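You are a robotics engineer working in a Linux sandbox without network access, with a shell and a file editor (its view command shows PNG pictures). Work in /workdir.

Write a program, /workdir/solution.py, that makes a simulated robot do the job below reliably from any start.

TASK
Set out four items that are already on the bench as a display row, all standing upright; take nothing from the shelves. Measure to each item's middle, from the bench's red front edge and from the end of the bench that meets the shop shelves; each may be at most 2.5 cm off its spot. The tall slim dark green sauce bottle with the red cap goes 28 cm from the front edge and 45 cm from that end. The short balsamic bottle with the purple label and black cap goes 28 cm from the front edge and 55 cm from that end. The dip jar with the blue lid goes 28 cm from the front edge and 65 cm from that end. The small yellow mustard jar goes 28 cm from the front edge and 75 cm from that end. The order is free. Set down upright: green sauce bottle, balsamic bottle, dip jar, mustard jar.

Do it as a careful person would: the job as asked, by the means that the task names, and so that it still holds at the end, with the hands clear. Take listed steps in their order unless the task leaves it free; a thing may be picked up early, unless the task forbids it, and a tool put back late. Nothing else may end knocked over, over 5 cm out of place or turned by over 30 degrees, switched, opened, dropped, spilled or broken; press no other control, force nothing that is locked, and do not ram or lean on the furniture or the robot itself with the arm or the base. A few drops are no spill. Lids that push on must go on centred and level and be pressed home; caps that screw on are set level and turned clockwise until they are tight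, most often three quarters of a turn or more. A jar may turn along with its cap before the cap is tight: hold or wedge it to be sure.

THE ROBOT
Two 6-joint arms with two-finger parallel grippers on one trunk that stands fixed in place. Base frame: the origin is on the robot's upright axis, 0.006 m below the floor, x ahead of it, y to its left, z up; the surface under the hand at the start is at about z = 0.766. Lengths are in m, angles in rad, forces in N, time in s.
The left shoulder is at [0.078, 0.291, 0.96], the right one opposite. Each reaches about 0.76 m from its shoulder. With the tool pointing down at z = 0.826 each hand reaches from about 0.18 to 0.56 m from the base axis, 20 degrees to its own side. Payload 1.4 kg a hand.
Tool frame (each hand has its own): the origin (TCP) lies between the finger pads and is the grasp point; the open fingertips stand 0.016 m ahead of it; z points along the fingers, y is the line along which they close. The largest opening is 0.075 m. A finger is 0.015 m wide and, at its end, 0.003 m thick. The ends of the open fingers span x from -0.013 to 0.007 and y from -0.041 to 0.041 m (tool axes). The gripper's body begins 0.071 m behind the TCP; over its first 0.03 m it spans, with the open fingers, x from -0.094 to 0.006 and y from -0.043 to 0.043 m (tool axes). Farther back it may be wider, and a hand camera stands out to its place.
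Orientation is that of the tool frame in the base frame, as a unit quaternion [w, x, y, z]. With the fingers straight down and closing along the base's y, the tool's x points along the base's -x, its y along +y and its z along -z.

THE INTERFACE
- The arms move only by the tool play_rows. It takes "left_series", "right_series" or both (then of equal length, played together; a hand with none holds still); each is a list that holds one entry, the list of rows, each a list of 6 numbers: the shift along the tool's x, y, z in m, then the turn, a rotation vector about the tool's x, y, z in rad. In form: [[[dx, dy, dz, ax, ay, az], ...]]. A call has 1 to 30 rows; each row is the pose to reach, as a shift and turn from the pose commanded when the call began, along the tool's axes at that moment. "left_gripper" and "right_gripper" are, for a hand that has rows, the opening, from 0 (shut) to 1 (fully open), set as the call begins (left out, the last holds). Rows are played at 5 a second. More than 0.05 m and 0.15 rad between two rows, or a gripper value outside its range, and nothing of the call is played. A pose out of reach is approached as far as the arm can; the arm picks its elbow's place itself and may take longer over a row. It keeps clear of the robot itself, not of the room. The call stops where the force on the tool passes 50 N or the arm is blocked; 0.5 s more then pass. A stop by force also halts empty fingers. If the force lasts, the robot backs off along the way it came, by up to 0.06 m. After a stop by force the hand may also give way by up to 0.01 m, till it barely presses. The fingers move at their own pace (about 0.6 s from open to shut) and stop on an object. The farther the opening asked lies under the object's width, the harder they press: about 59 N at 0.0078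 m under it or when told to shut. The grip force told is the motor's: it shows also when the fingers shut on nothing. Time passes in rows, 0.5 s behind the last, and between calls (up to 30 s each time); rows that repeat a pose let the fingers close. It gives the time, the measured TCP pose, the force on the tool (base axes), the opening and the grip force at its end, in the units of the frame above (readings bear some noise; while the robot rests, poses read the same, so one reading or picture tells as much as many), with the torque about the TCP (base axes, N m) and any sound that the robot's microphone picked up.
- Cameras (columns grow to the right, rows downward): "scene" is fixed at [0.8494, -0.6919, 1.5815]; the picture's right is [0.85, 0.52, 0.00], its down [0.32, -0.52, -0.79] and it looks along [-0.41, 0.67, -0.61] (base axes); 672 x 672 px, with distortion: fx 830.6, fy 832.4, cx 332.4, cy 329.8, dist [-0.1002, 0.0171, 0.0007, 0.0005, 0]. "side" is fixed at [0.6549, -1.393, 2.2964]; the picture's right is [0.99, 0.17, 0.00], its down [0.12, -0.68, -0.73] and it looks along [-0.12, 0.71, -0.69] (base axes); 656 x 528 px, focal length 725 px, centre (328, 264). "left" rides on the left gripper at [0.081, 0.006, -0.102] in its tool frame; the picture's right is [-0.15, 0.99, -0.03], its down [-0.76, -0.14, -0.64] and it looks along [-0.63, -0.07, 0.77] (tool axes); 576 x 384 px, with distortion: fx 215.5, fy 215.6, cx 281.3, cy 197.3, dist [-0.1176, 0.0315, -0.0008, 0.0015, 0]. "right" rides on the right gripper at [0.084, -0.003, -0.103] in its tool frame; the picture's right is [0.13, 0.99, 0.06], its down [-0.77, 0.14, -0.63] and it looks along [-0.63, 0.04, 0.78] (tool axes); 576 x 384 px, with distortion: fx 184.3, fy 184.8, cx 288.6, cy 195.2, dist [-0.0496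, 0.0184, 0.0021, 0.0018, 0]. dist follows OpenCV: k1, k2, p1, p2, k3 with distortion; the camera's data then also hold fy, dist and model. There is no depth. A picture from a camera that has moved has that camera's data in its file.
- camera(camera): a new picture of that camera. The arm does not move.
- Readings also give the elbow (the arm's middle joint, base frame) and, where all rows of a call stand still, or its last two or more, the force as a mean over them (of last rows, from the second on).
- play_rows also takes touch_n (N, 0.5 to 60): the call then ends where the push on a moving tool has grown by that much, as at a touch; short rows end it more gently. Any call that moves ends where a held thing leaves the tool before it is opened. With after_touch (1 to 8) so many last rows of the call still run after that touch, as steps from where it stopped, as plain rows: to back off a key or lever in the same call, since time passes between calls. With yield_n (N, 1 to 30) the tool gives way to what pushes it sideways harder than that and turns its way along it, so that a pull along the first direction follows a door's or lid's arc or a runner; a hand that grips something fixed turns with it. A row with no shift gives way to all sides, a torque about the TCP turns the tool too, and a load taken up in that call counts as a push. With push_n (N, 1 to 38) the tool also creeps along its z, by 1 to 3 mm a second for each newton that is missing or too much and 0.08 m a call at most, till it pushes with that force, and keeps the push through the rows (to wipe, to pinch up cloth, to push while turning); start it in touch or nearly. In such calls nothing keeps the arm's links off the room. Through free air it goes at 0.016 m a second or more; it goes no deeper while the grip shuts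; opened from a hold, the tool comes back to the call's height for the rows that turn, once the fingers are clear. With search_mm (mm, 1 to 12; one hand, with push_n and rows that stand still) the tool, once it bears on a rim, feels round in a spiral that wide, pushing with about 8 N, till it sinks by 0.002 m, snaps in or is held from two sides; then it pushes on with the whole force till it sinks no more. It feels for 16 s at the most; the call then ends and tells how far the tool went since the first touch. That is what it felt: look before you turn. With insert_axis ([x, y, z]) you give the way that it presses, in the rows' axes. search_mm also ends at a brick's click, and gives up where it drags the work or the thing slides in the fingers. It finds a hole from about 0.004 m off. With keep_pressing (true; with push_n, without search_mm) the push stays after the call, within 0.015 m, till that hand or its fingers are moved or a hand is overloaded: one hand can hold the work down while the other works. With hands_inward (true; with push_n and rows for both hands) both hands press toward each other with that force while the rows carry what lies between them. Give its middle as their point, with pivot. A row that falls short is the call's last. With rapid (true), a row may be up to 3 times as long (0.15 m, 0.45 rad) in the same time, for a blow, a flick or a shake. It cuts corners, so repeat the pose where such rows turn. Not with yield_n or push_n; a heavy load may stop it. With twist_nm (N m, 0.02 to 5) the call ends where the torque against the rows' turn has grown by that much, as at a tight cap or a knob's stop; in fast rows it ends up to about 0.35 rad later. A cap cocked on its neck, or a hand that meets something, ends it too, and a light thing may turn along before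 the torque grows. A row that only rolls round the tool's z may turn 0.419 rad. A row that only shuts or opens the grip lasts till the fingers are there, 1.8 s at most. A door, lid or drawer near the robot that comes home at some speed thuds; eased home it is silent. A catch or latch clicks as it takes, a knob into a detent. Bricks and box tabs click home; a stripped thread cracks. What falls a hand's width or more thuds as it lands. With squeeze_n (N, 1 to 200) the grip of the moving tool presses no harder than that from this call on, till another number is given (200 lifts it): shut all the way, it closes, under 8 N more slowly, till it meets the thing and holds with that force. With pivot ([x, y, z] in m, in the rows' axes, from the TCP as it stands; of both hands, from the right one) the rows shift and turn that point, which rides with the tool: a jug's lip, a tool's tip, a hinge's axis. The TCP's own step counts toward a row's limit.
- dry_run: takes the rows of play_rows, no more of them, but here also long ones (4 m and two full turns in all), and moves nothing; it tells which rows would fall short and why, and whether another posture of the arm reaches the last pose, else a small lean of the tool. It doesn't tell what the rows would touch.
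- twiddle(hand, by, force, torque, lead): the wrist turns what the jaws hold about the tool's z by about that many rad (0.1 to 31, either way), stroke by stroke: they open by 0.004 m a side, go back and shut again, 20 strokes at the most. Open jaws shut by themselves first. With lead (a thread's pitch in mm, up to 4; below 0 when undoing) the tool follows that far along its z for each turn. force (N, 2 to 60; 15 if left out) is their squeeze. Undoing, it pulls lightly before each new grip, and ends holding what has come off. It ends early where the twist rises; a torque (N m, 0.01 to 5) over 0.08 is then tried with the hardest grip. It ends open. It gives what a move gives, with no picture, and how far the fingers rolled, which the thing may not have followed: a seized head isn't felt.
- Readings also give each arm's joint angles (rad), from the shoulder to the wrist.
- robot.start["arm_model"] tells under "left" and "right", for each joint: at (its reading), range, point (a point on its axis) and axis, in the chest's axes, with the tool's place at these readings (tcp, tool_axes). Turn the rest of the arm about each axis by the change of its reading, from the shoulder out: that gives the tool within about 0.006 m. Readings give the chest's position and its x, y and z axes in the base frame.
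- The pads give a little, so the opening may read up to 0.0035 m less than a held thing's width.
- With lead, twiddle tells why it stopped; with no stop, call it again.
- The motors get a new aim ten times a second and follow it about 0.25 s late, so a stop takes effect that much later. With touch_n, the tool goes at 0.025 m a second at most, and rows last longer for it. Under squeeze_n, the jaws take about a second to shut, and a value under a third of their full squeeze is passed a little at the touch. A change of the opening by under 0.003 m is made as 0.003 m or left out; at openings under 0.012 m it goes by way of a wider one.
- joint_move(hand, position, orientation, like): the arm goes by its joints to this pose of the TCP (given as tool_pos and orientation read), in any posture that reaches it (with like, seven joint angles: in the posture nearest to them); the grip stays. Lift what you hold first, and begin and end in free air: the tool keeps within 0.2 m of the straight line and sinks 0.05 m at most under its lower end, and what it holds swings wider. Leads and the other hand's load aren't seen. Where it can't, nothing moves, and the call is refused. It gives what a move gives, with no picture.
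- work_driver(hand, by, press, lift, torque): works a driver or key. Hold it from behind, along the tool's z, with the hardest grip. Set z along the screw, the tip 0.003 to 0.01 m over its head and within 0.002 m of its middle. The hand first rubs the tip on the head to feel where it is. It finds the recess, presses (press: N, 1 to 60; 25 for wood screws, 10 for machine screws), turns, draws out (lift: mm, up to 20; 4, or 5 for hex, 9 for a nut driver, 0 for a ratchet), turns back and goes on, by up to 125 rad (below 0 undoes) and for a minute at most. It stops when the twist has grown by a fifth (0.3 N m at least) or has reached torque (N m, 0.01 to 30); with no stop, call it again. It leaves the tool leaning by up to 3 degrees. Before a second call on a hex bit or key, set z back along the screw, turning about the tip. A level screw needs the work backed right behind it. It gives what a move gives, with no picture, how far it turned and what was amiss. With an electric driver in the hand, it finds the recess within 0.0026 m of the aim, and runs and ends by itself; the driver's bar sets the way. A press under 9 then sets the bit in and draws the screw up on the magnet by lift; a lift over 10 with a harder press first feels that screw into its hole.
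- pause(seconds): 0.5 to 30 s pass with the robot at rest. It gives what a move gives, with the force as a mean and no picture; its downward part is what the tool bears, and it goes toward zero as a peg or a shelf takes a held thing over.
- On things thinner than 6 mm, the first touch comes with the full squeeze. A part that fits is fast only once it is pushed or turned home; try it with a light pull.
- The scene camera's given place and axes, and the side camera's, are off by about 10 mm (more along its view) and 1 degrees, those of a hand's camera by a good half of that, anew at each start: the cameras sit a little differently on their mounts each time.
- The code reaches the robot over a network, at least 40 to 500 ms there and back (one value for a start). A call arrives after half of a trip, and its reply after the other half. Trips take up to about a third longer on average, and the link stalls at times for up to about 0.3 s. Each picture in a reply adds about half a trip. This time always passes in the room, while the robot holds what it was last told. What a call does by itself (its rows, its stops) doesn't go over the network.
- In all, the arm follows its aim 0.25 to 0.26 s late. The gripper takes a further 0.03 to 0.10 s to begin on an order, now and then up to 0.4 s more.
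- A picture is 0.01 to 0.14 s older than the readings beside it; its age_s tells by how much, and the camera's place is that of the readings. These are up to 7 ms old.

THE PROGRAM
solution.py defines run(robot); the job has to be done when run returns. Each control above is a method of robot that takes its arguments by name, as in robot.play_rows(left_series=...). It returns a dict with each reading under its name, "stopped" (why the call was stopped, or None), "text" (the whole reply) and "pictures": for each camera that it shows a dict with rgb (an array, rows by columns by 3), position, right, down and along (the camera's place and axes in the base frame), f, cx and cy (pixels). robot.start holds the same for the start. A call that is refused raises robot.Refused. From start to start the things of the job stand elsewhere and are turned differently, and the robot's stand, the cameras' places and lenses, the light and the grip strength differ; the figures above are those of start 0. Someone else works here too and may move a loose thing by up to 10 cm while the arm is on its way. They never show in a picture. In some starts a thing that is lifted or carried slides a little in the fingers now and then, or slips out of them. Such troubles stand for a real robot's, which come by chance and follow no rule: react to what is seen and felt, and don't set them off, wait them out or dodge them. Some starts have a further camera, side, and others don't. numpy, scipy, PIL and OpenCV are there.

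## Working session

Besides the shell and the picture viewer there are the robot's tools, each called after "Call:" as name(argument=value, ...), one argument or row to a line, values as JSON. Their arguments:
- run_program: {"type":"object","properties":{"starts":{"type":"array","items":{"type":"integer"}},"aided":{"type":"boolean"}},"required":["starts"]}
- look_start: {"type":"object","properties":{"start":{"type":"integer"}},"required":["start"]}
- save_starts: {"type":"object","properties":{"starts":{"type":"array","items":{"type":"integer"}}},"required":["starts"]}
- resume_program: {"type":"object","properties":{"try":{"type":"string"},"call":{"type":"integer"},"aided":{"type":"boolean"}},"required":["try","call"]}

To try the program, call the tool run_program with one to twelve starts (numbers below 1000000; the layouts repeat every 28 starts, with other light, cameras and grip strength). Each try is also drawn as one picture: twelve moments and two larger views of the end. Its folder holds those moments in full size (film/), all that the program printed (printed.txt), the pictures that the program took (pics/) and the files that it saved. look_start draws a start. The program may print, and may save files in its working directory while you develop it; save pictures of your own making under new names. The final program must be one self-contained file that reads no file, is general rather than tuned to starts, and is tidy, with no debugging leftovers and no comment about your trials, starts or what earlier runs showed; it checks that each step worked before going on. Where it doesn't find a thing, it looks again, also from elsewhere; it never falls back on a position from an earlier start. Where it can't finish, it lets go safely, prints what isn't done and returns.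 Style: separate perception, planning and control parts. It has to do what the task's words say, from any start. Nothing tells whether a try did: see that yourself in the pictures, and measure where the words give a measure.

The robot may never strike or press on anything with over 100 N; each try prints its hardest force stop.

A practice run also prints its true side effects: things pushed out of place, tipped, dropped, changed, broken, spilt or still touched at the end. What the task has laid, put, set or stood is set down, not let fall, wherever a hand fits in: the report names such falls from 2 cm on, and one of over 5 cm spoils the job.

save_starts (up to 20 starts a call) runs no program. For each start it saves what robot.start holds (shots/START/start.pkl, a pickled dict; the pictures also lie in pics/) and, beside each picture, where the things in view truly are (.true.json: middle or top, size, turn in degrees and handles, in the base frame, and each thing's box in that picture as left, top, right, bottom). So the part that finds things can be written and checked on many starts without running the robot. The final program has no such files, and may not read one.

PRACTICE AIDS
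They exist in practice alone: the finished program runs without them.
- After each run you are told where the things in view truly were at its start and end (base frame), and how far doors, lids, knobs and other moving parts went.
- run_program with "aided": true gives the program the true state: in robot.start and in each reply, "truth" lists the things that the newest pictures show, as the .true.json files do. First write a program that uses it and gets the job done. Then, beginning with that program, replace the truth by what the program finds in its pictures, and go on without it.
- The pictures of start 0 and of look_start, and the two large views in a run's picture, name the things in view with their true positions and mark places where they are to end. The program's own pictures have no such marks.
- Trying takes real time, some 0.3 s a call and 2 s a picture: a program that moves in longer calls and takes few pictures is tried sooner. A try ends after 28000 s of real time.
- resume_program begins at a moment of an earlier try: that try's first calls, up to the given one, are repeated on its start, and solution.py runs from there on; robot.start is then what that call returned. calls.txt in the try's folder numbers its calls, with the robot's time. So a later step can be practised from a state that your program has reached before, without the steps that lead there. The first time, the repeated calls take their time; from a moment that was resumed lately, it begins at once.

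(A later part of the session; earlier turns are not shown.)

Call:
run_program(
  starts=[1010,1011,1012,1013,1014,1015,1016,1017,1018,1019],
)

```text
start 1010: the program ran to its end; ended at 241 s after 133 calls; force stops 0; side effects: none; picture: runs/013_start1010/film.png
truly, at the start (base frame, m): green chilli sauce bottle middle [0.409, 0.105, 0.864], turned 54.0 degrees; stocking bench top [0.728, -0.158, 0.767], turned -94.0 degrees; balsamic bottle middle [0.377, 0.212, 0.834], turned -169.0 degrees; burger dip jar middle [0.336, -0.169, 0.817], turned 8.0 degrees; mustard jar middle [0.334, -0.047, 0.809], turned 45.0 degrees; burger dip lid middle [0.336, -0.169, 0.862], turned 8.0 degrees; balsamic cap middle [0.377, 0.212, 0.893], turned -169.0 degrees; green chilli sauce cap middle [0.409, 0.105, 0.955], turned 54.0 degrees; mustard lid middle [0.334, -0.047, 0.847], turned 45.0 degrees; rubber stamp middle [0.614, -0.141, 0.806], turned -41.0 degrees; tasting dish middle [0.481, -0.371, 0.782], turned -67.0 degrees; ink pad middle [0.623, -0.273, 0.775], turned -118.0 degrees
truly, at the end (base frame, m): green chilli sauce bottle middle [0.511, 0.207, 0.864], turned 84.0 degrees; stocking bench top [0.728, -0.158, 0.767], turned -94.0 degrees; balsamic bottle middle [0.506, 0.109, 0.834], turned -162.0 degrees; burger dip jar middle [0.49, -0.008, 0.817], turned -37.0 degrees; mustard jar middle [0.49, -0.095, 0.809], turned 47.0 degrees; tasting dish middle [0.481, -0.371, 0.782], turned -67.0 degrees; green chilli sauce cap middle [0.511, 0.207, 0.955], turned 84.0 degrees; tasting dish middle [0.535, -0.466, 0.782], turned -66.0 degrees; mustard lid middle [0.49, -0.095, 0.847], turned 47.0 degrees; sponge middle [0.497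, -0.58, 0.783]; ink pad middle [0.623, -0.273, 0.775], turned -118.0 degrees; teaspoon middle [0.616, -0.437, 0.774], turned -82.0 degrees; balsamic cap middle [0.506, 0.109, 0.893], turned -162.0 degrees; paper cup middle [0.618, -0.567, 0.823], turned -94.0 degrees; burger dip lid middle [0.49, -0.008, 0.862], turned -37.0 degrees
truly, parts that move: power switch slides from 0 (shut) to 10 (open) mm: 10 at the start, 10 to 10 on the way, 10 at the end; print key slides from 0 (shut) to 3 (open) mm: -0 at the start, -0 to -0 on the way, -0 at the end; clear key slides from 0 (shut) to 3 (open) mm: -0 at the start, -0 to -0 on the way, -0 at the end; label printer hood turns from 0 (shut) to 100 (open) degrees: -0 at the start, -0 to -0 on the way, -0 at the end; left stock cupboard door turns from 0 (shut) to 108 (open) degrees: 0 at the start, 0 to 0 on the way, 0 at the end
Done: the green sauce bottle stands 0.9 cm from its spot.
Done: the balsamic bottle stands 1.0 cm from its spot.
Done: the dip jar stands 1.1 cm from its spot.
Done: the mustard jar stands 0.5 cm from its spot.

start 1011: the program ran to its end; ended at 256 s after 153 calls; force stops 0; side effects: none; picture: runs/013_start1011/film.png
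truly, at the start (base frame, m): green chilli sauce bottle middle [0.349, 0.142, 0.849], turned -98.0 degrees; balsamic bottle middle [0.37, 0.271, 0.819], turned -116.0 degrees; burger dip jar middle [0.38, -0.189, 0.802], turned 42.0 degrees; mustard jar middle [0.385, -0.079, 0.794], turned -24.0 degrees; green chilli sauce cap middle [0.349, 0.142, 0.94], turned -98.0 degrees; balsamic cap middle [0.37, 0.271, 0.878], turned -116.0 degrees; mustard lid middle [0.385, -0.079, 0.832], turned -24.0 degrees; burger dip lid middle [0.38, -0.189, 0.847], turned 42.0 degrees; tasting dish middle [0.466, -0.364, 0.767], turned -43.0 degrees; rubber stamp middle [0.625, -0.085, 0.791], turned -104.0 degrees; ink pad middle [0.606, -0.269, 0.76], turned -101.0 degrees
truly, at the end (base frame, m): green chilli sauce bottle middle [0.507, 0.164, 0.849], turned -49.0 degrees; stocking bench top [0.723, -0.193, 0.752], turned -94.0 degrees; balsamic bottle middle [0.503, 0.07, 0.819], turned -151.0 degrees; burger dip jar middle [0.49, -0.036, 0.802], turned 74.0 degrees; mustard jar middle [0.481, -0.128, 0.794], turned -18.0 degrees; tasting dish middle [0.466, -0.364, 0.767], turned -43.0 degrees; tasting dish middle [0.477, -0.477, 0.767], turned -72.0 degrees; mustard lid middle [0.481, -0.128, 0.832], turned -18.0 degrees; green chilli sauce cap middle [0.507, 0.164, 0.94], turned -49.0 degrees; ink pad middle [0.606, -0.269, 0.76], turned -101.0 degrees; burger dip lid middle [0.49, -0.036, 0.847], turned 74.0 degrees; teaspoon middle [0.589, -0.462, 0.759], turned -85.0 degrees; sponge middle [0.49, -0.614, 0.768]
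truly, parts that move: clear key slides from 0 (shut) to 3 (open) mm: -0 at the start, -0 to -0 on the way, -0 at the end; power switch slides from 0 (shut) to 10 (open) mm: 10 at the start, 10 to 10 on the way, 10 at the end; print key slides from 0 (shut) to 3 (open) mm: -0 at the start, -0 to -0 on the way, -0 at the end
Done: the green sauce bottle stands 0.8 cm from its spot.
Done: the balsamic bottle stands 0.9 cm from its spot.
Done: the dip jar stands 0.6 cm from its spot.
Done: the mustard jar stands 0.2 cm from its spot.

start 1012: the program ran to its end; ended at 333 s after 153 calls; force stops 0; side effects: none; picture: runs/013_start1012/film.png
truly, at the start (base frame, m): green chilli sauce bottle middle [0.406, 0.038, 0.856], turned 166.0 degrees; stocking bench top [0.811, -0.135, 0.759], turned -88.0 degrees; balsamic bottle middle [0.415, 0.171, 0.825], turned 2.0 degrees; burger dip jar middle [0.486, -0.163, 0.809], turned -75.0 degrees; mustard jar middle [0.476, -0.071, 0.8], turned -161.0 degrees; balsamic cap middle [0.415, 0.171, 0.884], turned 2.0 degrees; green chilli sauce cap middle [0.406, 0.038, 0.947], turned 166.0 degrees; burger dip lid middle [0.486, -0.163, 0.853], turned -75.0 degrees; mustard lid middle [0.476, -0.071, 0.839], turned -161.0 degrees; tasting dish middle [0.556, -0.375, 0.774], turned -117.0 degrees
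truly, at the end (base frame, m): green chilli sauce bottle middle [0.557, 0.202, 0.856], turned -168.0 degrees; stocking bench top [0.811, -0.135, 0.759], turned -88.0 degrees; balsamic bottle middle [0.567, 0.106, 0.825], turned 1.0 degrees; burger dip jar middle [0.567, -0.003, 0.809], turned -68.0 degrees; mustard jar middle [0.575, -0.089, 0.8], turned -138.0 degrees; tasting dish middle [0.556, -0.375, 0.774], turned -117.0 degrees; green chilli sauce cap middle [0.557, 0.202, 0.947], turned -168.0 degrees; mustard lid middle [0.575, -0.089, 0.839], turned -138.0 degrees
truly, parts that move: top drawer slides from 0 (shut) to 645 (open) mm: 0 at the start, 0 to 0 on the way, 0 at the end; power switch slides from 0 (shut) to 10 (open) mm: 10 at the start, 10 to 10 on the way, 10 at the end; second drawer slides from 0 (shut) to 645 (open) mm: 0 at the start, 0 to 0 on the way, 0 at the end; print key slides from 0 (shut) to 3 (open) mm: -0 at the start, -0 to -0 on the way, -0 at the end; clear key slides from 0 (shut) to 3 (open) mm: -0 at the start, -0 to -0 on the way, -0 at the end; check scale tare button slides from 0 (shut) to 2 (open) mm: -0 at the start, -0 to -0 on the way, -0 at the end; left stock cupboard door turns from 0 (shut) to 108 (open) degrees: 0 at the start, 0 to 0 on the way, 0 at the end; label printer hood turns from 0 (shut) to 100 (open) degrees: -0 at the start, -0 to -0 on the way, -0 at the end
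Done: the green sauce bottle stands 0.4 cm from its spot.
Done: the balsamic bottle stands 1.0 cm from its spot.
Done: the dip jar stands 1.1 cm from its spot.
Done: the mustard jar stands 1.2 cm from its spot.

start 1013: the program ran to its end; ended at 370 s after 187 calls; force stops 0; side effects: none; picture: runs/013_start1013/film.png
truly, at the start (base frame, m): green chilli sauce bottle middle [0.405, 0.11, 0.864], turned 130.0 degrees; stocking bench top [0.807, -0.136, 0.767], turned -89.0 degrees; balsamic bottle middle [0.398, 0.189, 0.834], turned 74.0 degrees; burger dip jar middle [0.459, -0.18, 0.817], turned 109.0 degrees; mustard jar middle [0.464, -0.038, 0.809], turned -148.0 degrees; green chilli sauce cap middle [0.405, 0.11, 0.955], turned 130.0 degrees; balsamic cap middle [0.398, 0.189, 0.893], turned 74.0 degrees; burger dip lid middle [0.459, -0.18, 0.862], turned 109.0 degrees; mustard lid middle [0.464, -0.038, 0.847], turned -148.0 degrees
truly, at the end (base frame, m): green chilli sauce bottle middle [0.556, 0.202, 0.864], turned 96.0 degrees; stocking bench top [0.807, -0.136, 0.767], turned -89.0 degrees; balsamic bottle middle [0.555, 0.118, 0.834], turned 48.0 degrees; burger dip jar middle [0.564, 0.016, 0.817], turned 97.0 degrees; mustard jar middle [0.571, -0.097, 0.809], turned -146.0 degrees; green chilli sauce cap middle [0.556, 0.202, 0.955], turned 96.0 degrees; tasting dish middle [0.578, -0.301, 0.782], turned -50.0 degrees; mustard lid middle [0.571, -0.097, 0.847], turned -146.0 degrees; tasting dish middle [0.641, -0.479, 0.782], turned -79.0 degrees; balsamic cap middle [0.555, 0.118, 0.893], turned 48.0 degrees
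truly, parts that move: power switch slides from 0 (shut) to 10 (open) mm: 10 at the start, 10 to 10 on the way, 10 at the end; top drawer slides from 0 (shut) to 645 (open) mm: 0 at the start, 0 to 0 on the way, 0 at the end; print key slides from 0 (shut) to 3 (open) mm: -0 at the start, -0 to -0 on the way, -0 at the end; clear key slides from 0 (shut) to 3 (open) mm: -0 at the start, -0 to -0 on the way, -0 at the end; second drawer slides from 0 (shut) to 645 (open) mm: 0 at the start, 0 to 0 on the way, 0 at the end; left stock cupboard door turns from 0 (shut) to 108 (open) degrees: 0 at the start, 0 to 0 on the way, 0 at the end; label printer hood turns from 0 (shut) to 100 (open) degrees: -0 at the start, -0 to -0 on the way, -0 at the end
Looking again, since the right hand fell short (out of reach).
Done: the green sauce bottle stands 0.5 cm from its spot.
Done: the balsamic bottle stands 1.1 cm from its spot.
Done: the dip jar stands 1.1 cm from its spot.
Done: the mustard jar stands 1.3 cm from its spot.

start 1014: the program ran to its end; ended at 333 s after 186 calls; force stops 0; side effects: none; picture: runs/013_start1014/film.png
truly, at the start (base frame, m): green chilli sauce bottle middle [0.312, 0.052, 0.861], turned -151.0 degrees; stocking bench top [0.736, -0.143, 0.764], turned -91.0 degrees; balsamic bottle middle [0.316, 0.205, 0.83], turned -62.0 degrees; burger dip jar middle [0.354, -0.166, 0.814], turned -15.0 degrees; mustard jar middle [0.373, -0.009, 0.805], turned 167.0 degrees; balsamic cap middle [0.316, 0.205, 0.889], turned -62.0 degrees; green chilli sauce cap middle [0.312, 0.052, 0.952], turned -151.0 degrees; burger dip lid middle [0.354, -0.166, 0.858], turned -15.0 degrees; mustard lid middle [0.373, -0.009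, 0.844], turned 167.0 degrees; top drawer middle [0.56, 0.356, 0.66], slid to 0.0 (shut 0.0, open 0.645); power switch middle [0.725, 0.092, 0.803], slid to 0.01 (shut 0.0, open 0.01); salsa lid middle [0.772, 0.308, 0.857], turned -87.0 degrees; tasting dish middle [0.51, -0.35, 0.779], turned -92.0 degrees; ink pad middle [0.61, -0.252, 0.772], turned -116.0 degrees
truly, at the end (base frame, m): green chilli sauce bottle middle [0.509, 0.203, 0.861], turned -98.0 degrees; stocking bench top [0.736, -0.143, 0.764], turned -91.0 degrees; balsamic bottle middle [0.509, 0.104, 0.83], turned -25.0 degrees; burger dip jar middle [0.498, 0.003, 0.814], turned 2.0 degrees; mustard jar middle [0.498, -0.083, 0.805], turned 170.0 degrees; tasting dish middle [0.51, -0.35, 0.779], turned -92.0 degrees; green chilli sauce cap middle [0.509, 0.203, 0.952], turned -98.0 degrees; tasting dish middle [0.548, -0.45, 0.779], turned -48.0 degrees; mustard lid middle [0.498, -0.083, 0.844], turned 170.0 degrees; sponge middle [0.522, -0.573, 0.78]; ink pad middle [0.61, -0.252, 0.772], turned -116.0 degrees; balsamic cap middle [0.509, 0.104, 0.889], turned -25.0 degrees; burger dip lid middle [0.498, 0.003, 0.858], turned 2.0 degrees; paper cup middle [0.642, -0.556, 0.82], turned -91.0 degrees; teaspoon middle [0.651, -0.426, 0.771], turned -83.0 degrees
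truly, parts that move: top drawer slides from 0 (shut) to 645 (open) mm: 0 at the start, 0 to 0 on the way, 0 at the end; power switch slides from 0 (shut) to 10 (open) mm: 10 at the start, 10 to 10 on the way, 10 at the end; second drawer slides from 0 (shut) to 645 (open) mm: 0 at the start, 0 to 0 on the way, 0 at the end; print key slides from 0 (shut) to 3 (open) mm: -0 at the start, -0 to -0 on the way, -0 at the end; clear key slides from 0 (shut) to 3 (open) mm: -0 at the start, -0 to -0 on the way, -0 at the end; label printer hood turns from 0 (shut) to 100 (open) degrees: -0 at the start, -0 to -0 on the way, -0 at the end
Done: the green sauce bottle stands 1.3 cm from its spot.
Done: the balsamic bottle stands 1.5 cm from its spot.
Done: the dip jar stands 0.9 cm from its spot.
Done: the mustard jar stands 0.9 cm from its spot.

start 1015: the program ran to its end; ended at 287 s after 155 calls; force stops 0; side effects: none; picture: runs/013_start1015/film.png
truly, at the start (base frame, m): green chilli sauce bottle middle [0.362, 0.048, 0.857], turned 70.0 degrees; stocking bench top [0.742, -0.191, 0.76], turned -92.0 degrees; balsamic bottle middle [0.41, 0.213, 0.827], turned 34.0 degrees; burger dip jar middle [0.386, -0.2, 0.81], turned -49.0 degrees; mustard jar middle [0.398, -0.089, 0.802], turned 129.0 degrees; green chilli sauce cap middle [0.362, 0.048, 0.948], turned 70.0 degrees; burger dip lid middle [0.386, -0.2, 0.855], turned -49.0 degrees; mustard lid middle [0.398, -0.089, 0.84], turned 129.0 degrees; balsamic cap middle [0.41, 0.213, 0.886], turned 34.0 degrees; tasting dish middle [0.504, -0.385, 0.775], turned -48.0 degrees; rubber stamp middle [0.652, -0.1, 0.799], turned -58.0 degrees; ink pad middle [0.639, -0.286,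 0.768], turned -84.0 degrees
truly, at the end (base frame, m): green chilli sauce bottle middle [0.512, 0.161, 0.857], turned 108.0 degrees; stocking bench top [0.742, -0.191, 0.76], turned -92.0 degrees; balsamic bottle middle [0.517, 0.062, 0.827], turned 2.0 degrees; burger dip jar middle [0.504, -0.035, 0.81], turned -17.0 degrees; mustard jar middle [0.501, -0.128, 0.802], turned 138.0 degrees; tasting dish middle [0.504, -0.385, 0.775], turned -48.0 degrees; mustard lid middle [0.501, -0.128, 0.84], turned 138.0 degrees; tasting dish middle [0.499, -0.505, 0.775], turned -123.0 degrees; green chilli sauce cap middle [0.512, 0.161, 0.948], turned 108.0 degrees; burger dip lid middle [0.504, -0.035, 0.855], turned -17.0 degrees; teaspoon middle [0.597, -0.489, 0.767], turned -113.0 degrees; ink pad middle [0.639, -0.286, 0.768], turned -84.0 degrees; sponge middle [0.52, -0.617, 0.776]
truly, parts that move: second drawer slides from 0 (shut) to 645 (open) mm: 0 at the start, 0 to 0 on the way, 0 at the end; power switch slides from 0 (shut) to 10 (open) mm: 10 at the start, 10 to 10 on the way, 10 at the end; print key slides from 0 (shut) to 3 (open) mm: -0 at the start, -0 to -0 on the way, -0 at the end; clear key slides from 0 (shut) to 3 (open) mm: -0 at the start, -0 to -0 on the way, -0 at the end; left stock cupboard door turns from 0 (shut) to 108 (open) degrees: 0 at the start, 0 to 0 on the way, 0 at the end; label printer hood turns from 0 (shut) to 100 (open) degrees: -0 at the start, -0 to -0 on the way, -0 at the end
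Done: the green sauce bottle stands 0.6 cm from its spot.
Done: the balsamic bottle stands 1.3 cm from its spot.
Done: the dip jar stands 0.4 cm from its spot.
Done: the mustard jar stands 0.4 cm from its spot.

start 1016: the program ran to its end; ended at 301 s after 184 calls; force stops 0; side effects: none; picture: runs/013_start1016/film.png
truly, at the start (base frame, m): green chilli sauce bottle middle [0.403, 0.148, 0.863], turned -149.0 degrees; stocking bench top [0.764, -0.117, 0.766], turned -92.0 degrees; balsamic bottle middle [0.439, 0.262, 0.833], turned -135.0 degrees; burger dip jar middle [0.427, -0.113, 0.816], turned -47.0 degrees; mustard jar middle [0.421, 0.013, 0.808], turned -122.0 degrees; mustard lid middle [0.421, 0.013, 0.846], turned -122.0 degrees; burger dip lid middle [0.427, -0.113, 0.861], turned -47.0 degrees; green chilli sauce cap middle [0.403, 0.148, 0.954], turned -149.0 degrees; balsamic cap middle [0.439, 0.262, 0.892], turned -135.0 degrees; tasting dish middle [0.519, -0.312, 0.781], turned -122.0 degrees
truly, at the end (base frame, m): green chilli sauce bottle middle [0.529, 0.234, 0.863], turned -95.0 degrees; stocking bench top [0.764, -0.117, 0.766], turned -92.0 degrees; balsamic bottle middle [0.537, 0.139, 0.833], turned 174.0 degrees; burger dip jar middle [0.532, 0.038, 0.816], turned -28.0 degrees; mustard jar middle [0.521, -0.053, 0.808], turned -116.0 degrees; tasting dish middle [0.519, -0.312, 0.781], turned -122.0 degrees; green chilli sauce cap middle [0.529, 0.234, 0.954], turned -95.0 degrees; tasting dish middle [0.522, -0.428, 0.781], turned -86.0 degrees; sponge middle [0.543, -0.544, 0.782]; mustard lid middle [0.521, -0.053, 0.846], turned -116.0 degrees; balsamic cap middle [0.537, 0.139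, 0.892], turned 174.0 degrees; ink pad middle [0.66, -0.24, 0.774], turned -116.0 degrees; stock card middle [0.336, -0.716, 0.766], turned -92.0 degrees
truly, parts that move: top drawer slides from 0 (shut) to 645 (open) mm: 0 at the start, 0 to 0 on the way, 0 at the end; power switch slides from 0 (shut) to 10 (open) mm: 10 at the start, 10 to 10 on the way, 10 at the end; second drawer slides from 0 (shut) to 645 (open) mm: 0 at the start, 0 to 0 on the way, 0 at the end; clear key slides from 0 (shut) to 3 (open) mm: -0 at the start, -0 to -0 on the way, -0 at the end; print key slides from 0 (shut) to 3 (open) mm: -0 at the start, -0 to -0 on the way, -0 at the end; left stock cupboard door turns from 0 (shut) to 108 (open) degrees: 0 at the start, 0 to 0 on the way, 0 at the end; label printer hood turns from 0 (shut) to 100 (open) degrees: -0 at the start, -0 to -0 on the way, -0 at the end
Looking again, since the left hand fell short (stopped in row 3 (left hand): the held thing left the tool; the commanded pose is now the measured one).
Looking again, since the left hand fell short (stopped in row 3 (left hand): the held thing left the tool; the commanded pose is now the measured one).
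Done: the green sauce bottle stands 0.5 cm from its spot.
Done: the balsamic bottle stands 1.0 cm from its spot.
Done: the dip jar stands 0.8 cm from its spot.
Done: the mustard jar stands 0.7 cm from its spot.

start 1017: the program ran to its end; ended at 295 s after 160 calls; force stops 0; side effects: none; picture: runs/013_start1017/film.png
truly, at the start (base frame, m): green chilli sauce bottle middle [0.369, 0.028, 0.863], turned 20.0 degrees; stocking bench top [0.772, -0.251, 0.766], turned -96.0 degrees; balsamic bottle middle [0.4, 0.147, 0.833], turned 143.0 degrees; burger dip jar middle [0.38, -0.244, 0.816], turned -48.0 degrees; mustard jar middle [0.374, -0.119, 0.808], turned -93.0 degrees; burger dip lid middle [0.38, -0.244, 0.861], turned -48.0 degrees; mustard lid middle [0.374, -0.119, 0.846], turned -93.0 degrees; green chilli sauce cap middle [0.369, 0.028, 0.954], turned 20.0 degrees; rubber stamp middle [0.633, -0.203, 0.805], turned -117.0 degrees; balsamic cap middle [0.4, 0.147, 0.892], turned 143.0 degrees; tasting dish middle [0.546, -0.42, 0.781], turned -112.0 degrees; ink pad middle [0.68, -0.352, 0.775], turned -85.0 degrees; tasting dish middle [0.506, -0.55, 0.781], turned -83.0 degrees
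truly, at the end (base frame, m): green chilli sauce bottle middle [0.568, 0.116, 0.863], turned 52.0 degrees; stocking bench top [0.772, -0.251, 0.766], turned -96.0 degrees; balsamic bottle middle [0.559, 0.016, 0.833], turned 107.0 degrees; burger dip jar middle [0.544, -0.086, 0.816], turned -23.0 degrees; mustard jar middle [0.527, -0.171, 0.808], turned -69.0 degrees; mustard lid middle [0.527, -0.171, 0.846], turned -69.0 degrees; tasting dish middle [0.546, -0.42, 0.781], turned -112.0 degrees; tasting dish middle [0.506, -0.55, 0.781], turned -83.0 degrees; burger dip lid middle [0.544, -0.086, 0.861], turned -23.0 degrees; rubber stamp middle [0.633, -0.203, 0.805], turned -117.0 degrees; ink pad middle [0.68, -0.352, 0.775], turned -85.0 degrees; green chilli sauce cap middle [0.568, 0.116, 0.954], turned 52.0 degrees; sponge middle [0.525, -0.664, 0.783]
truly, parts that move: left stock cupboard door turns from 0 (shut) to 108 (open) degrees: 0 at the start, 0 to 0 on the way, 0 at the end; clear key slides from 0 (shut) to 3 (open) mm: -0 at the start, -0 to -0 on the way, -0 at the end; print key slides from 0 (shut) to 3 (open) mm: -0 at the start, -0 to -0 on the way, -0 at the end; label printer hood turns from 0 (shut) to 100 (open) degrees: -0 at the start, -0 to -0 on the way, -0 at the end; top drawer slides from 0 (shut) to 645 (open) mm: 0 at the start, 0 to 0 on the way, 0 at the end; second drawer slides from 0 (shut) to 645 (open) mm: 0 at the start, 0 to 0 on the way, 0 at the end; power switch slides from 0 (shut) to 10 (open) mm: 10 at the start, 10 to 10 on the way, 10 at the end; check scale tare button slides from 0 (shut) to 2 (open) mm: -0 at the start, -0 to -0 on the way, -0 at the end
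Done: the green sauce bottle stands 0.8 cm from its spot.
Done: the balsamic bottle stands 0.9 cm from its spot.
Done: the dip jar stands 0.7 cm from its spot.
Done: the mustard jar stands 0.9 cm from its spot.

start 1018: the program ran to its end; ended at 218 s after 126 calls; force stops 0; side effects: none; picture: runs/013_start1018/film.png
truly, at the start (base frame, m): green chilli sauce bottle middle [0.32, 0.106, 0.862], turned 171.0 degrees; balsamic bottle middle [0.339, 0.208, 0.832], turned -41.0 degrees; burger dip jar middle [0.347, -0.181, 0.815], turned -53.0 degrees; mustard jar middle [0.358, -0.046, 0.807], turned 76.0 degrees; green chilli sauce cap middle [0.32, 0.106, 0.953], turned 171.0 degrees; balsamic cap middle [0.339, 0.208, 0.891], turned -41.0 degrees; burger dip lid middle [0.347, -0.181, 0.86], turned -53.0 degrees; mustard lid middle [0.358, -0.046, 0.845], turned 76.0 degrees; tasting dish middle [0.462, -0.351, 0.78], turned -48.0 degrees; rubber stamp middle [0.673, -0.157, 0.804], turned -72.0 degrees; power switch middle [0.714, 0.071, 0.805], slid to 0.01 (shut 0.0, open 0.01); ink pad middle [0.639, -0.288, 0.774], turned -86.0 degrees; print key middle [0.749, 0.05, 0.849], slid to -0.0 (shut 0.0, open 0.003); tasting dish middle [0.449, -0.463, 0.78], turned -86.0 degrees; clear key middle [0.747, 0.0, 0.849], slid to -0.0 (shut 0.0, open 0.003); yellow sale label middle [0.777, 0.278, 0.867], turned -152.0 degrees
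truly, at the end (base frame, m): green chilli sauce bottle middle [0.493, 0.203, 0.862], turned 163.0 degrees; stocking bench top [0.721, -0.164, 0.766], turned -92.0 degrees; balsamic bottle middle [0.489, 0.106, 0.832], turned -49.0 degrees; burger dip jar middle [0.488, -0.003, 0.815], turned -42.0 degrees; mustard jar middle [0.48, -0.098, 0.807], turned 81.0 degrees; tasting dish middle [0.462, -0.351, 0.78], turned -48.0 degrees; tasting dish middle [0.449, -0.463, 0.78], turned -86.0 degrees; green chilli sauce cap middle [0.493, 0.203, 0.953], turned 163.0 degrees; mustard lid middle [0.48, -0.098, 0.845], turned 81.0 degrees; teaspoon middle [0.561, -0.442, 0.773], turned -130.0 degrees; sponge middle [0.498, -0.591, 0.782]; ink pad middle [0.639, -0.288, 0.774], turned -86.0 degrees; balsamic cap middle [0.489, 0.106, 0.891], turned -49.0 degrees; burger dip lid middle [0.488, -0.003, 0.86], turned -42.0 degrees; paper cup middle [0.618, -0.576, 0.822], turned -92.0 degrees
truly, parts that move: power switch slides from 0 (shut) to 10 (open) mm: 10 at the start, 10 to 10 on the way, 10 at the end; print key slides from 0 (shut) to 3 (open) mm: -0 at the start, -0 to -0 on the way, -0 at the end; clear key slides from 0 (shut) to 3 (open) mm: -0 at the start, -0 to -0 on the way, -0 at the end; label printer hood turns from 0 (shut) to 100 (open) degrees: -0 at the start, -0 to -0 on the way, -0 at the end; left stock cupboard door turns from 0 (shut) to 108 (open) degrees: 0 at the start, 0 to 0 on the way, 0 at the end
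Done: the green sauce bottle stands 0.9 cm from its spot.
Done: the balsamic bottle stands 1.1 cm from its spot.
Done: the dip jar stands 0.6 cm from its spot.
Done: the mustard jar stands 0.6 cm from its spot.

start 1019: the program ran to its end; ended at 323 s after 177 calls; force stops 0; side effects: none; picture: runs/013_start1019/film.png
truly, at the start (base frame, m): green chilli sauce bottle middle [0.396, 0.157, 0.848], turned 151.0 degrees; stocking bench top [0.754, -0.123, 0.751], turned -89.0 degrees; balsamic bottle middle [0.354, 0.229, 0.818], turned 102.0 degrees; burger dip jar middle [0.378, -0.159, 0.801], turned -65.0 degrees; mustard jar middle [0.335, -0.013, 0.793], turned 21.0 degrees; balsamic cap middle [0.354, 0.229, 0.877], turned 102.0 degrees; green chilli sauce cap middle [0.396, 0.157, 0.939], turned 151.0 degrees; mustard lid middle [0.335, -0.013, 0.831], turned 21.0 degrees; burger dip lid middle [0.378, -0.159, 0.846], turned -65.0 degrees; tasting dish middle [0.535, -0.32, 0.766], turned -76.0 degrees; ink pad middle [0.642, -0.207, 0.759], turned -85.0 degrees; rubber stamp middle [0.685, -0.026, 0.79], turned -39.0 degrees
truly, at the end (base frame, m): green chilli sauce bottle middle [0.507, 0.221, 0.848], turned 117.0 degrees; stocking bench top [0.754, -0.123, 0.751], turned -89.0 degrees; balsamic bottle middle [0.51, 0.123, 0.818], turned 54.0 degrees; burger dip jar middle [0.509, 0.015, 0.801], turned -34.0 degrees; mustard jar middle [0.519, -0.084, 0.793], turned 38.0 degrees; green chilli sauce cap middle [0.507, 0.221, 0.939], turned 117.0 degrees; tasting dish middle [0.535, -0.32, 0.766], turned -76.0 degrees; tasting dish middle [0.574, -0.457, 0.766], turned -68.0 degrees; mustard lid middle [0.519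, -0.084, 0.831], turned 38.0 degrees; sponge middle [0.559, -0.563, 0.768]; balsamic cap middle [0.51, 0.123, 0.877], turned 54.0 degrees; ink pad middle [0.642, -0.207, 0.759], turned -85.0 degrees; teaspoon middle [0.646, -0.401, 0.758], turned -72.0 degrees
truly, parts that move: power switch slides from 0 (shut) to 10 (open) mm: 10 at the start, 10 to 10 on the way, 10 at the end; clear key slides from 0 (shut) to 3 (open) mm: -0 at the start, -0 to -0 on the way, -0 at the end; print key slides from 0 (shut) to 3 (open) mm: -0 at the start, -0 to -0 on the way, -0 at the end; check scale tare button slides from 0 (shut) to 2 (open) mm: -0 at the start, -0 to -0 on the way, -0 at the end; top drawer slides from 0 (shut) to 645 (open) mm: 0 at the start, 0 to 0 on the way, 0 at the end; label printer hood turns from 0 (shut) to 100 (open) degrees: -0 at the start, -0 to -0 on the way, -0 at the end
Looking again, since the balsamic bottle is not where it was.
Done: the green sauce bottle stands 0.9 cm from its spot.
Done: the balsamic bottle stands 1.0 cm from its spot.
Done: the dip jar stands 0.1 cm from its spot.
Done: the mustard jar stands 1.1 cm from its spot.
```

```bash
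cd /workdir && cat > ends.py <<'EOF'
import numpy as np, sys
def show(D):
    E=[]
    for s,(top,yaw,*items) in D.items():
        h=np.radians(yaw+90); n=np.array([np.cos(h),np.sin(h)]); u=np.array([np.sin(h),-np.cos(h)])
        e=[]
        for k,p in zip((.45,.55,.65,.75),items):
            d=np.array(p)-(np.array(top)+(0.28-0.5255)*n+(k-0.797)*u); e.append([d@n*1000,d@u*1000])
        e=np.array(e);E.append(e)
        print(s,' | '.join('%5.0f %5.0f (%2.0f)'%(a,b,np.hypot(a,b)) for a,b in e))
    E=np.array(E);print('mean',E.mean(0).round(1).tolist(),'sd',E.std(0).round(1).tolist(),'max',np.hypot(E[...,0],E[...,1]).max().round(1))
R013={
1010:((.728,-.158),-94,(.511,.207),(.506,.109),(.49,-.008),(.49,-.095)),
1011:((.723,-.193),-94,(.507,.164),(.503,.07),(.49,-.036),(.481,-.128)),
1012:((.811,-.135),-88,(.557,.202),(.567,.106),(.567,-.003),(.575,-.089)),
1013:((.807,-.136),-89,(.556,.202),(.555,.118),(.564,.016),(.571,-.097)),
1014:((.736,-.143),-91,(.509,.203),(.509,.104),(.498,.003),(.498,-.083)),
1015:((.742,-.191),-92,(.512,.161),(.517,.062),(.504,-.035),(.501,-.128)),
1016:((.764,-.117),-92,(.529,.234),(.537,.139),(.532,.038),(.521,-.053)),
1017:((.772,-.251),-96,(.568,.116),(.559,.016),(.544,-.086),(.527,-.171)),
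1018:((.721,-.164),-92,(.493,.203),(.489,.106),(.488,-.003),(.48,-.098)),
1019:((.754,-.123),-89,(.507,.221),(.51,.123),(.509,.015),(.519,-.084)),
}
if __name__=='__main__': show(R013)
EOF
python ends.py; cat t5.py | head -30; ls runs/013_start1019 runs/013_start1019/pics | head -100; cat runs/013_start1019/calls.txt | cut -c1-200 | head -100
```

```text
1010     4    -2 ( 4) |     5    -4 ( 7) |    -2    14 (14) |     4     1 ( 4)
1011     5     6 ( 8) |     8    -0 ( 8) |     2     7 ( 7) |    -0    -1 ( 1)
1012     3     1 ( 4) |    10    -2 (10) |     6     7 ( 9) |    11    -7 (13)
1013     0     5 ( 5) |    -2   -11 (12) |     5    -9 (11) |    10     4 (11)
1014    12     5 (13) |    14     4 (15) |     5     5 ( 7) |     6    -9 (11)
1015     3     3 ( 5) |    12     2 (12) |     2    -1 ( 2) |     2    -8 ( 8)
1016    -2     4 ( 5) |    10    -1 (10) |     8     0 ( 8) |     0    -8 ( 8)
1017     4     3 ( 5) |     6     4 ( 7) |     2     7 ( 7) |    -7    -7 (10)
1018     5   -12 (13) |     4   -15 (15) |     7    -6 ( 9) |     2   -11 (11)
1019     5    -1 ( 5) |     6    -3 ( 7) |     3     5 ( 6) |    11     4 (12)
mean [[4.0, 1.3], [7.3, -2.7], [3.8, 2.8], [4.1, -4.2]] sd [[3.5, 5.0], [4.3, 5.8], [3.0, 6.4], [5.5, 5.2]] max 15.3
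from t3 import *
def true_bench(top,yaw):
    b=Bench(np.array(top,float),np.radians(yaw+90)); b.corner=b.point(-.5175,-.797); return b
if __name__=='__main__':
  for s in [int(x) for x in sys.argv[1:]] or range(28):
    d=load(s);T=truth(s); b=T.get('stocking bench')
    if not b: continue
    bench=true_bench(b['top'],b['yaw'])
    feet={it:np.array([*T[n]['centre'][:2],b['top'][2]]) for it,n in zip(ITEMS,NAMES)}
    P=Planner({h:ArmModel(d,h) for h in HANDS},{h:(.082,0,-.102) for h in HANDS},bench)
    if s==0:
        print(len(P.shapes['left']),[[P.room(h,lookout_pose(l,h,.77),{}) for h in HANDS] for l in LOOKOUTS])
    pend=list(ITEMS); QUIET[0]=True; out=''; t=time.time()
    while pend:
        tr=P.next_transfer(pend,feet)
        if tr is None: out+=' NONE'; break
        g=tr.grip; oth=without(feet,g.item)
        rm=[]
        for k in (0,2):
            feet[g.item]=tr.feet[k]
            r1,s1=P.room(g.hand,g.tool(tr.feet[k],tr.headings[k],np.linspace(0,.1,11)),oth)
            r2,s2=P.room(g.hand,densify(P.way_to_rest(g.hand,g.tool(tr.feet[k],tr.headings[k],.1),feet),.01,.1),feet)
            rm+=[r1.min(),r2.min()]; sl=min(s1.min(),s2.min(),sl if k else 9)
        r3,s3=P.room(g.hand,densify(g.tool(tr.feet+tr.lift*UP,tr.headings),.01,.1),oth)
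        out+=' | %s %s %d g%d%s c%s s%.2f'%(g.item.name[:3],g.hand[0],np.degrees(g.lean),g.height*1000,'' if tr.lift<.02 else ' LIFT%.2f'%tr.lift,','.join('%d'%min(99,1000*x) for x in rm+[r3.min()]),min(sl,s3.min()))
        if length(tr.feet[2]-bench.spot(g.item))<.001: pend.remove(g.item)
    print(s,out,'%.0fs'%(time.time()-t))
runs/013_start1019:
calls.txt
film
film.png
pics
printed.txt
solution.py

runs/013_start1019/pics:
000_left.json
000_left.png
000_right.json
000_right.png
000_scene.json
000_scene.png
000_side.json
000_side.png
002_left.json
002_left.png
003_right.json
003_right.png
005_left.json
005_left.png
007_right.json
007_right.png
009_left.json
009_left.png
010_right.json
010_right.png
011_scene.json
011_scene.png
012_side.json
012_side.png
017_scene.json
017_scene.png
018_side.json
018_side.png
020_scene.json
020_scene.png
021_side.json
021_side.png
022_left.json
022_left.png
025_left.json
025_left.png
031_scene.json
031_scene.png
032_side.json
032_side.png
046_left.json
046_left.png
048_right.json
048_right.png
049_scene.json
049_scene.png
050_side.json
050_side.png
053_scene.json
053_scene.png
054_side.json
054_side.png
056_scene.json
056_scene.png
057_side.json
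057_side.png
058_right.json
058_right.png
061_right.json
061_right.png
065_scene.json
065_scene.png
066_side.json
066_side.png
085_left.json
085_left.png
086_right.json
086_right.png
087_scene.json
087_scene.png
088_side.json
088_side.png
091_scene.json
091_scene.png
092_side.json
092_side.png
094_scene.json
094_scene.png
095_side.json
095_side.png
096_right.json
096_right.png
098_right.json
098_right.png
104_scene.json
104_scene.png
105_side.json
105_side.png
122_left.json
122_left.png
123_right.json
1 1.9 s play_rows
2 2.1 s camera
3 2.4 s camera
4 5.0 s play_rows
5 5.2 s camera
6 5.5 s camera
7 7.1 s play_rows
8 7.3 s camera
9 7.6 s camera
10 7.9 s camera
11 8.2 s camera
12 19.7 s play_rows
13 25.2 s play_rows
14 25.4 s camera
15 25.7 s camera
16 29.6 s play_rows
17 29.8 s camera
18 30.2 s camera
19 32.1 s camera
20 35.7 s play_rows
21 35.9 s camera
22 38.9 s play_rows
23 40.0 s play_rows
24 41.9 s play_rows
25 44.6 s play_rows
26 44.9 s camera
27 45.1 s camera
28 47.7 s play_rows
29 49.0 s play_rows
30 50.3 s play_rows
31 54.8 s play_rows
32 57.1 s play_rows
33 59.0 s play_rows
34 60.5 s play_rows
35 62.0 s play_rows
36 64.8 s play_rows
37 69.7 s play_rows
38 69.9 s camera
39 70.2 s camera
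40 70.5 s camera
41 70.8 s camera
42 80.6 s play_rows
43 80.8 s camera
44 81.1 s camera
45 84.5 s play_rows
46 84.7 s camera
47 85.0 s camera
48 86.8 s camera
49 90.6 s play_rows
50 91.0 s camera
51 94.7 s play_rows
52 97.8 s play_rows
53 98.0 s camera
54 98.3 s camera
55 100.9 s play_rows
56 102.2 s play_rows
57 103.5 s play_rows
58 104.8 s play_rows
59 106.1 s play_rows
60 107.4 s play_rows
61 108.5 s play_rows
62 112.2 s play_rows
63 115.8 s play_rows
64 117.9 s play_rows
65 119.4 s play_rows
66 120.9 s play_rows
67 123.6 s play_rows
68 128.3 s play_rows
69 128.5 s camera
70 128.8 s camera
71 129.2 s camera
72 129.5 s camera
73 139.2 s play_rows
74 139.4 s camera
75 139.7 s camera
76 143.3 s play_rows
77 143.5 s camera
78 143.8 s camera
79 145.7 s camera
80 149.0 s play_rows
81 149.2 s camera
82 152.0 s play_rows
83 153.9 s play_rows
84 155.0 s play_rows
85 158.3 s play_rows
86 158.5 s camera
87 158.8 s camera
88 161.5 s play_rows
89 162.8 s play_rows
90 164.1 s play_rows
91 165.4 s play_rows
92 166.7 s play_rows
93 167.8 s play_rows
94 172.7 s play_rows
95 175.8 s play_rows
96 178.3 s play_rows
97 179.8 s play_rows
98 181.3 s play_rows
99 184.1 s play_rows
100 188.6 s play_rows
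```

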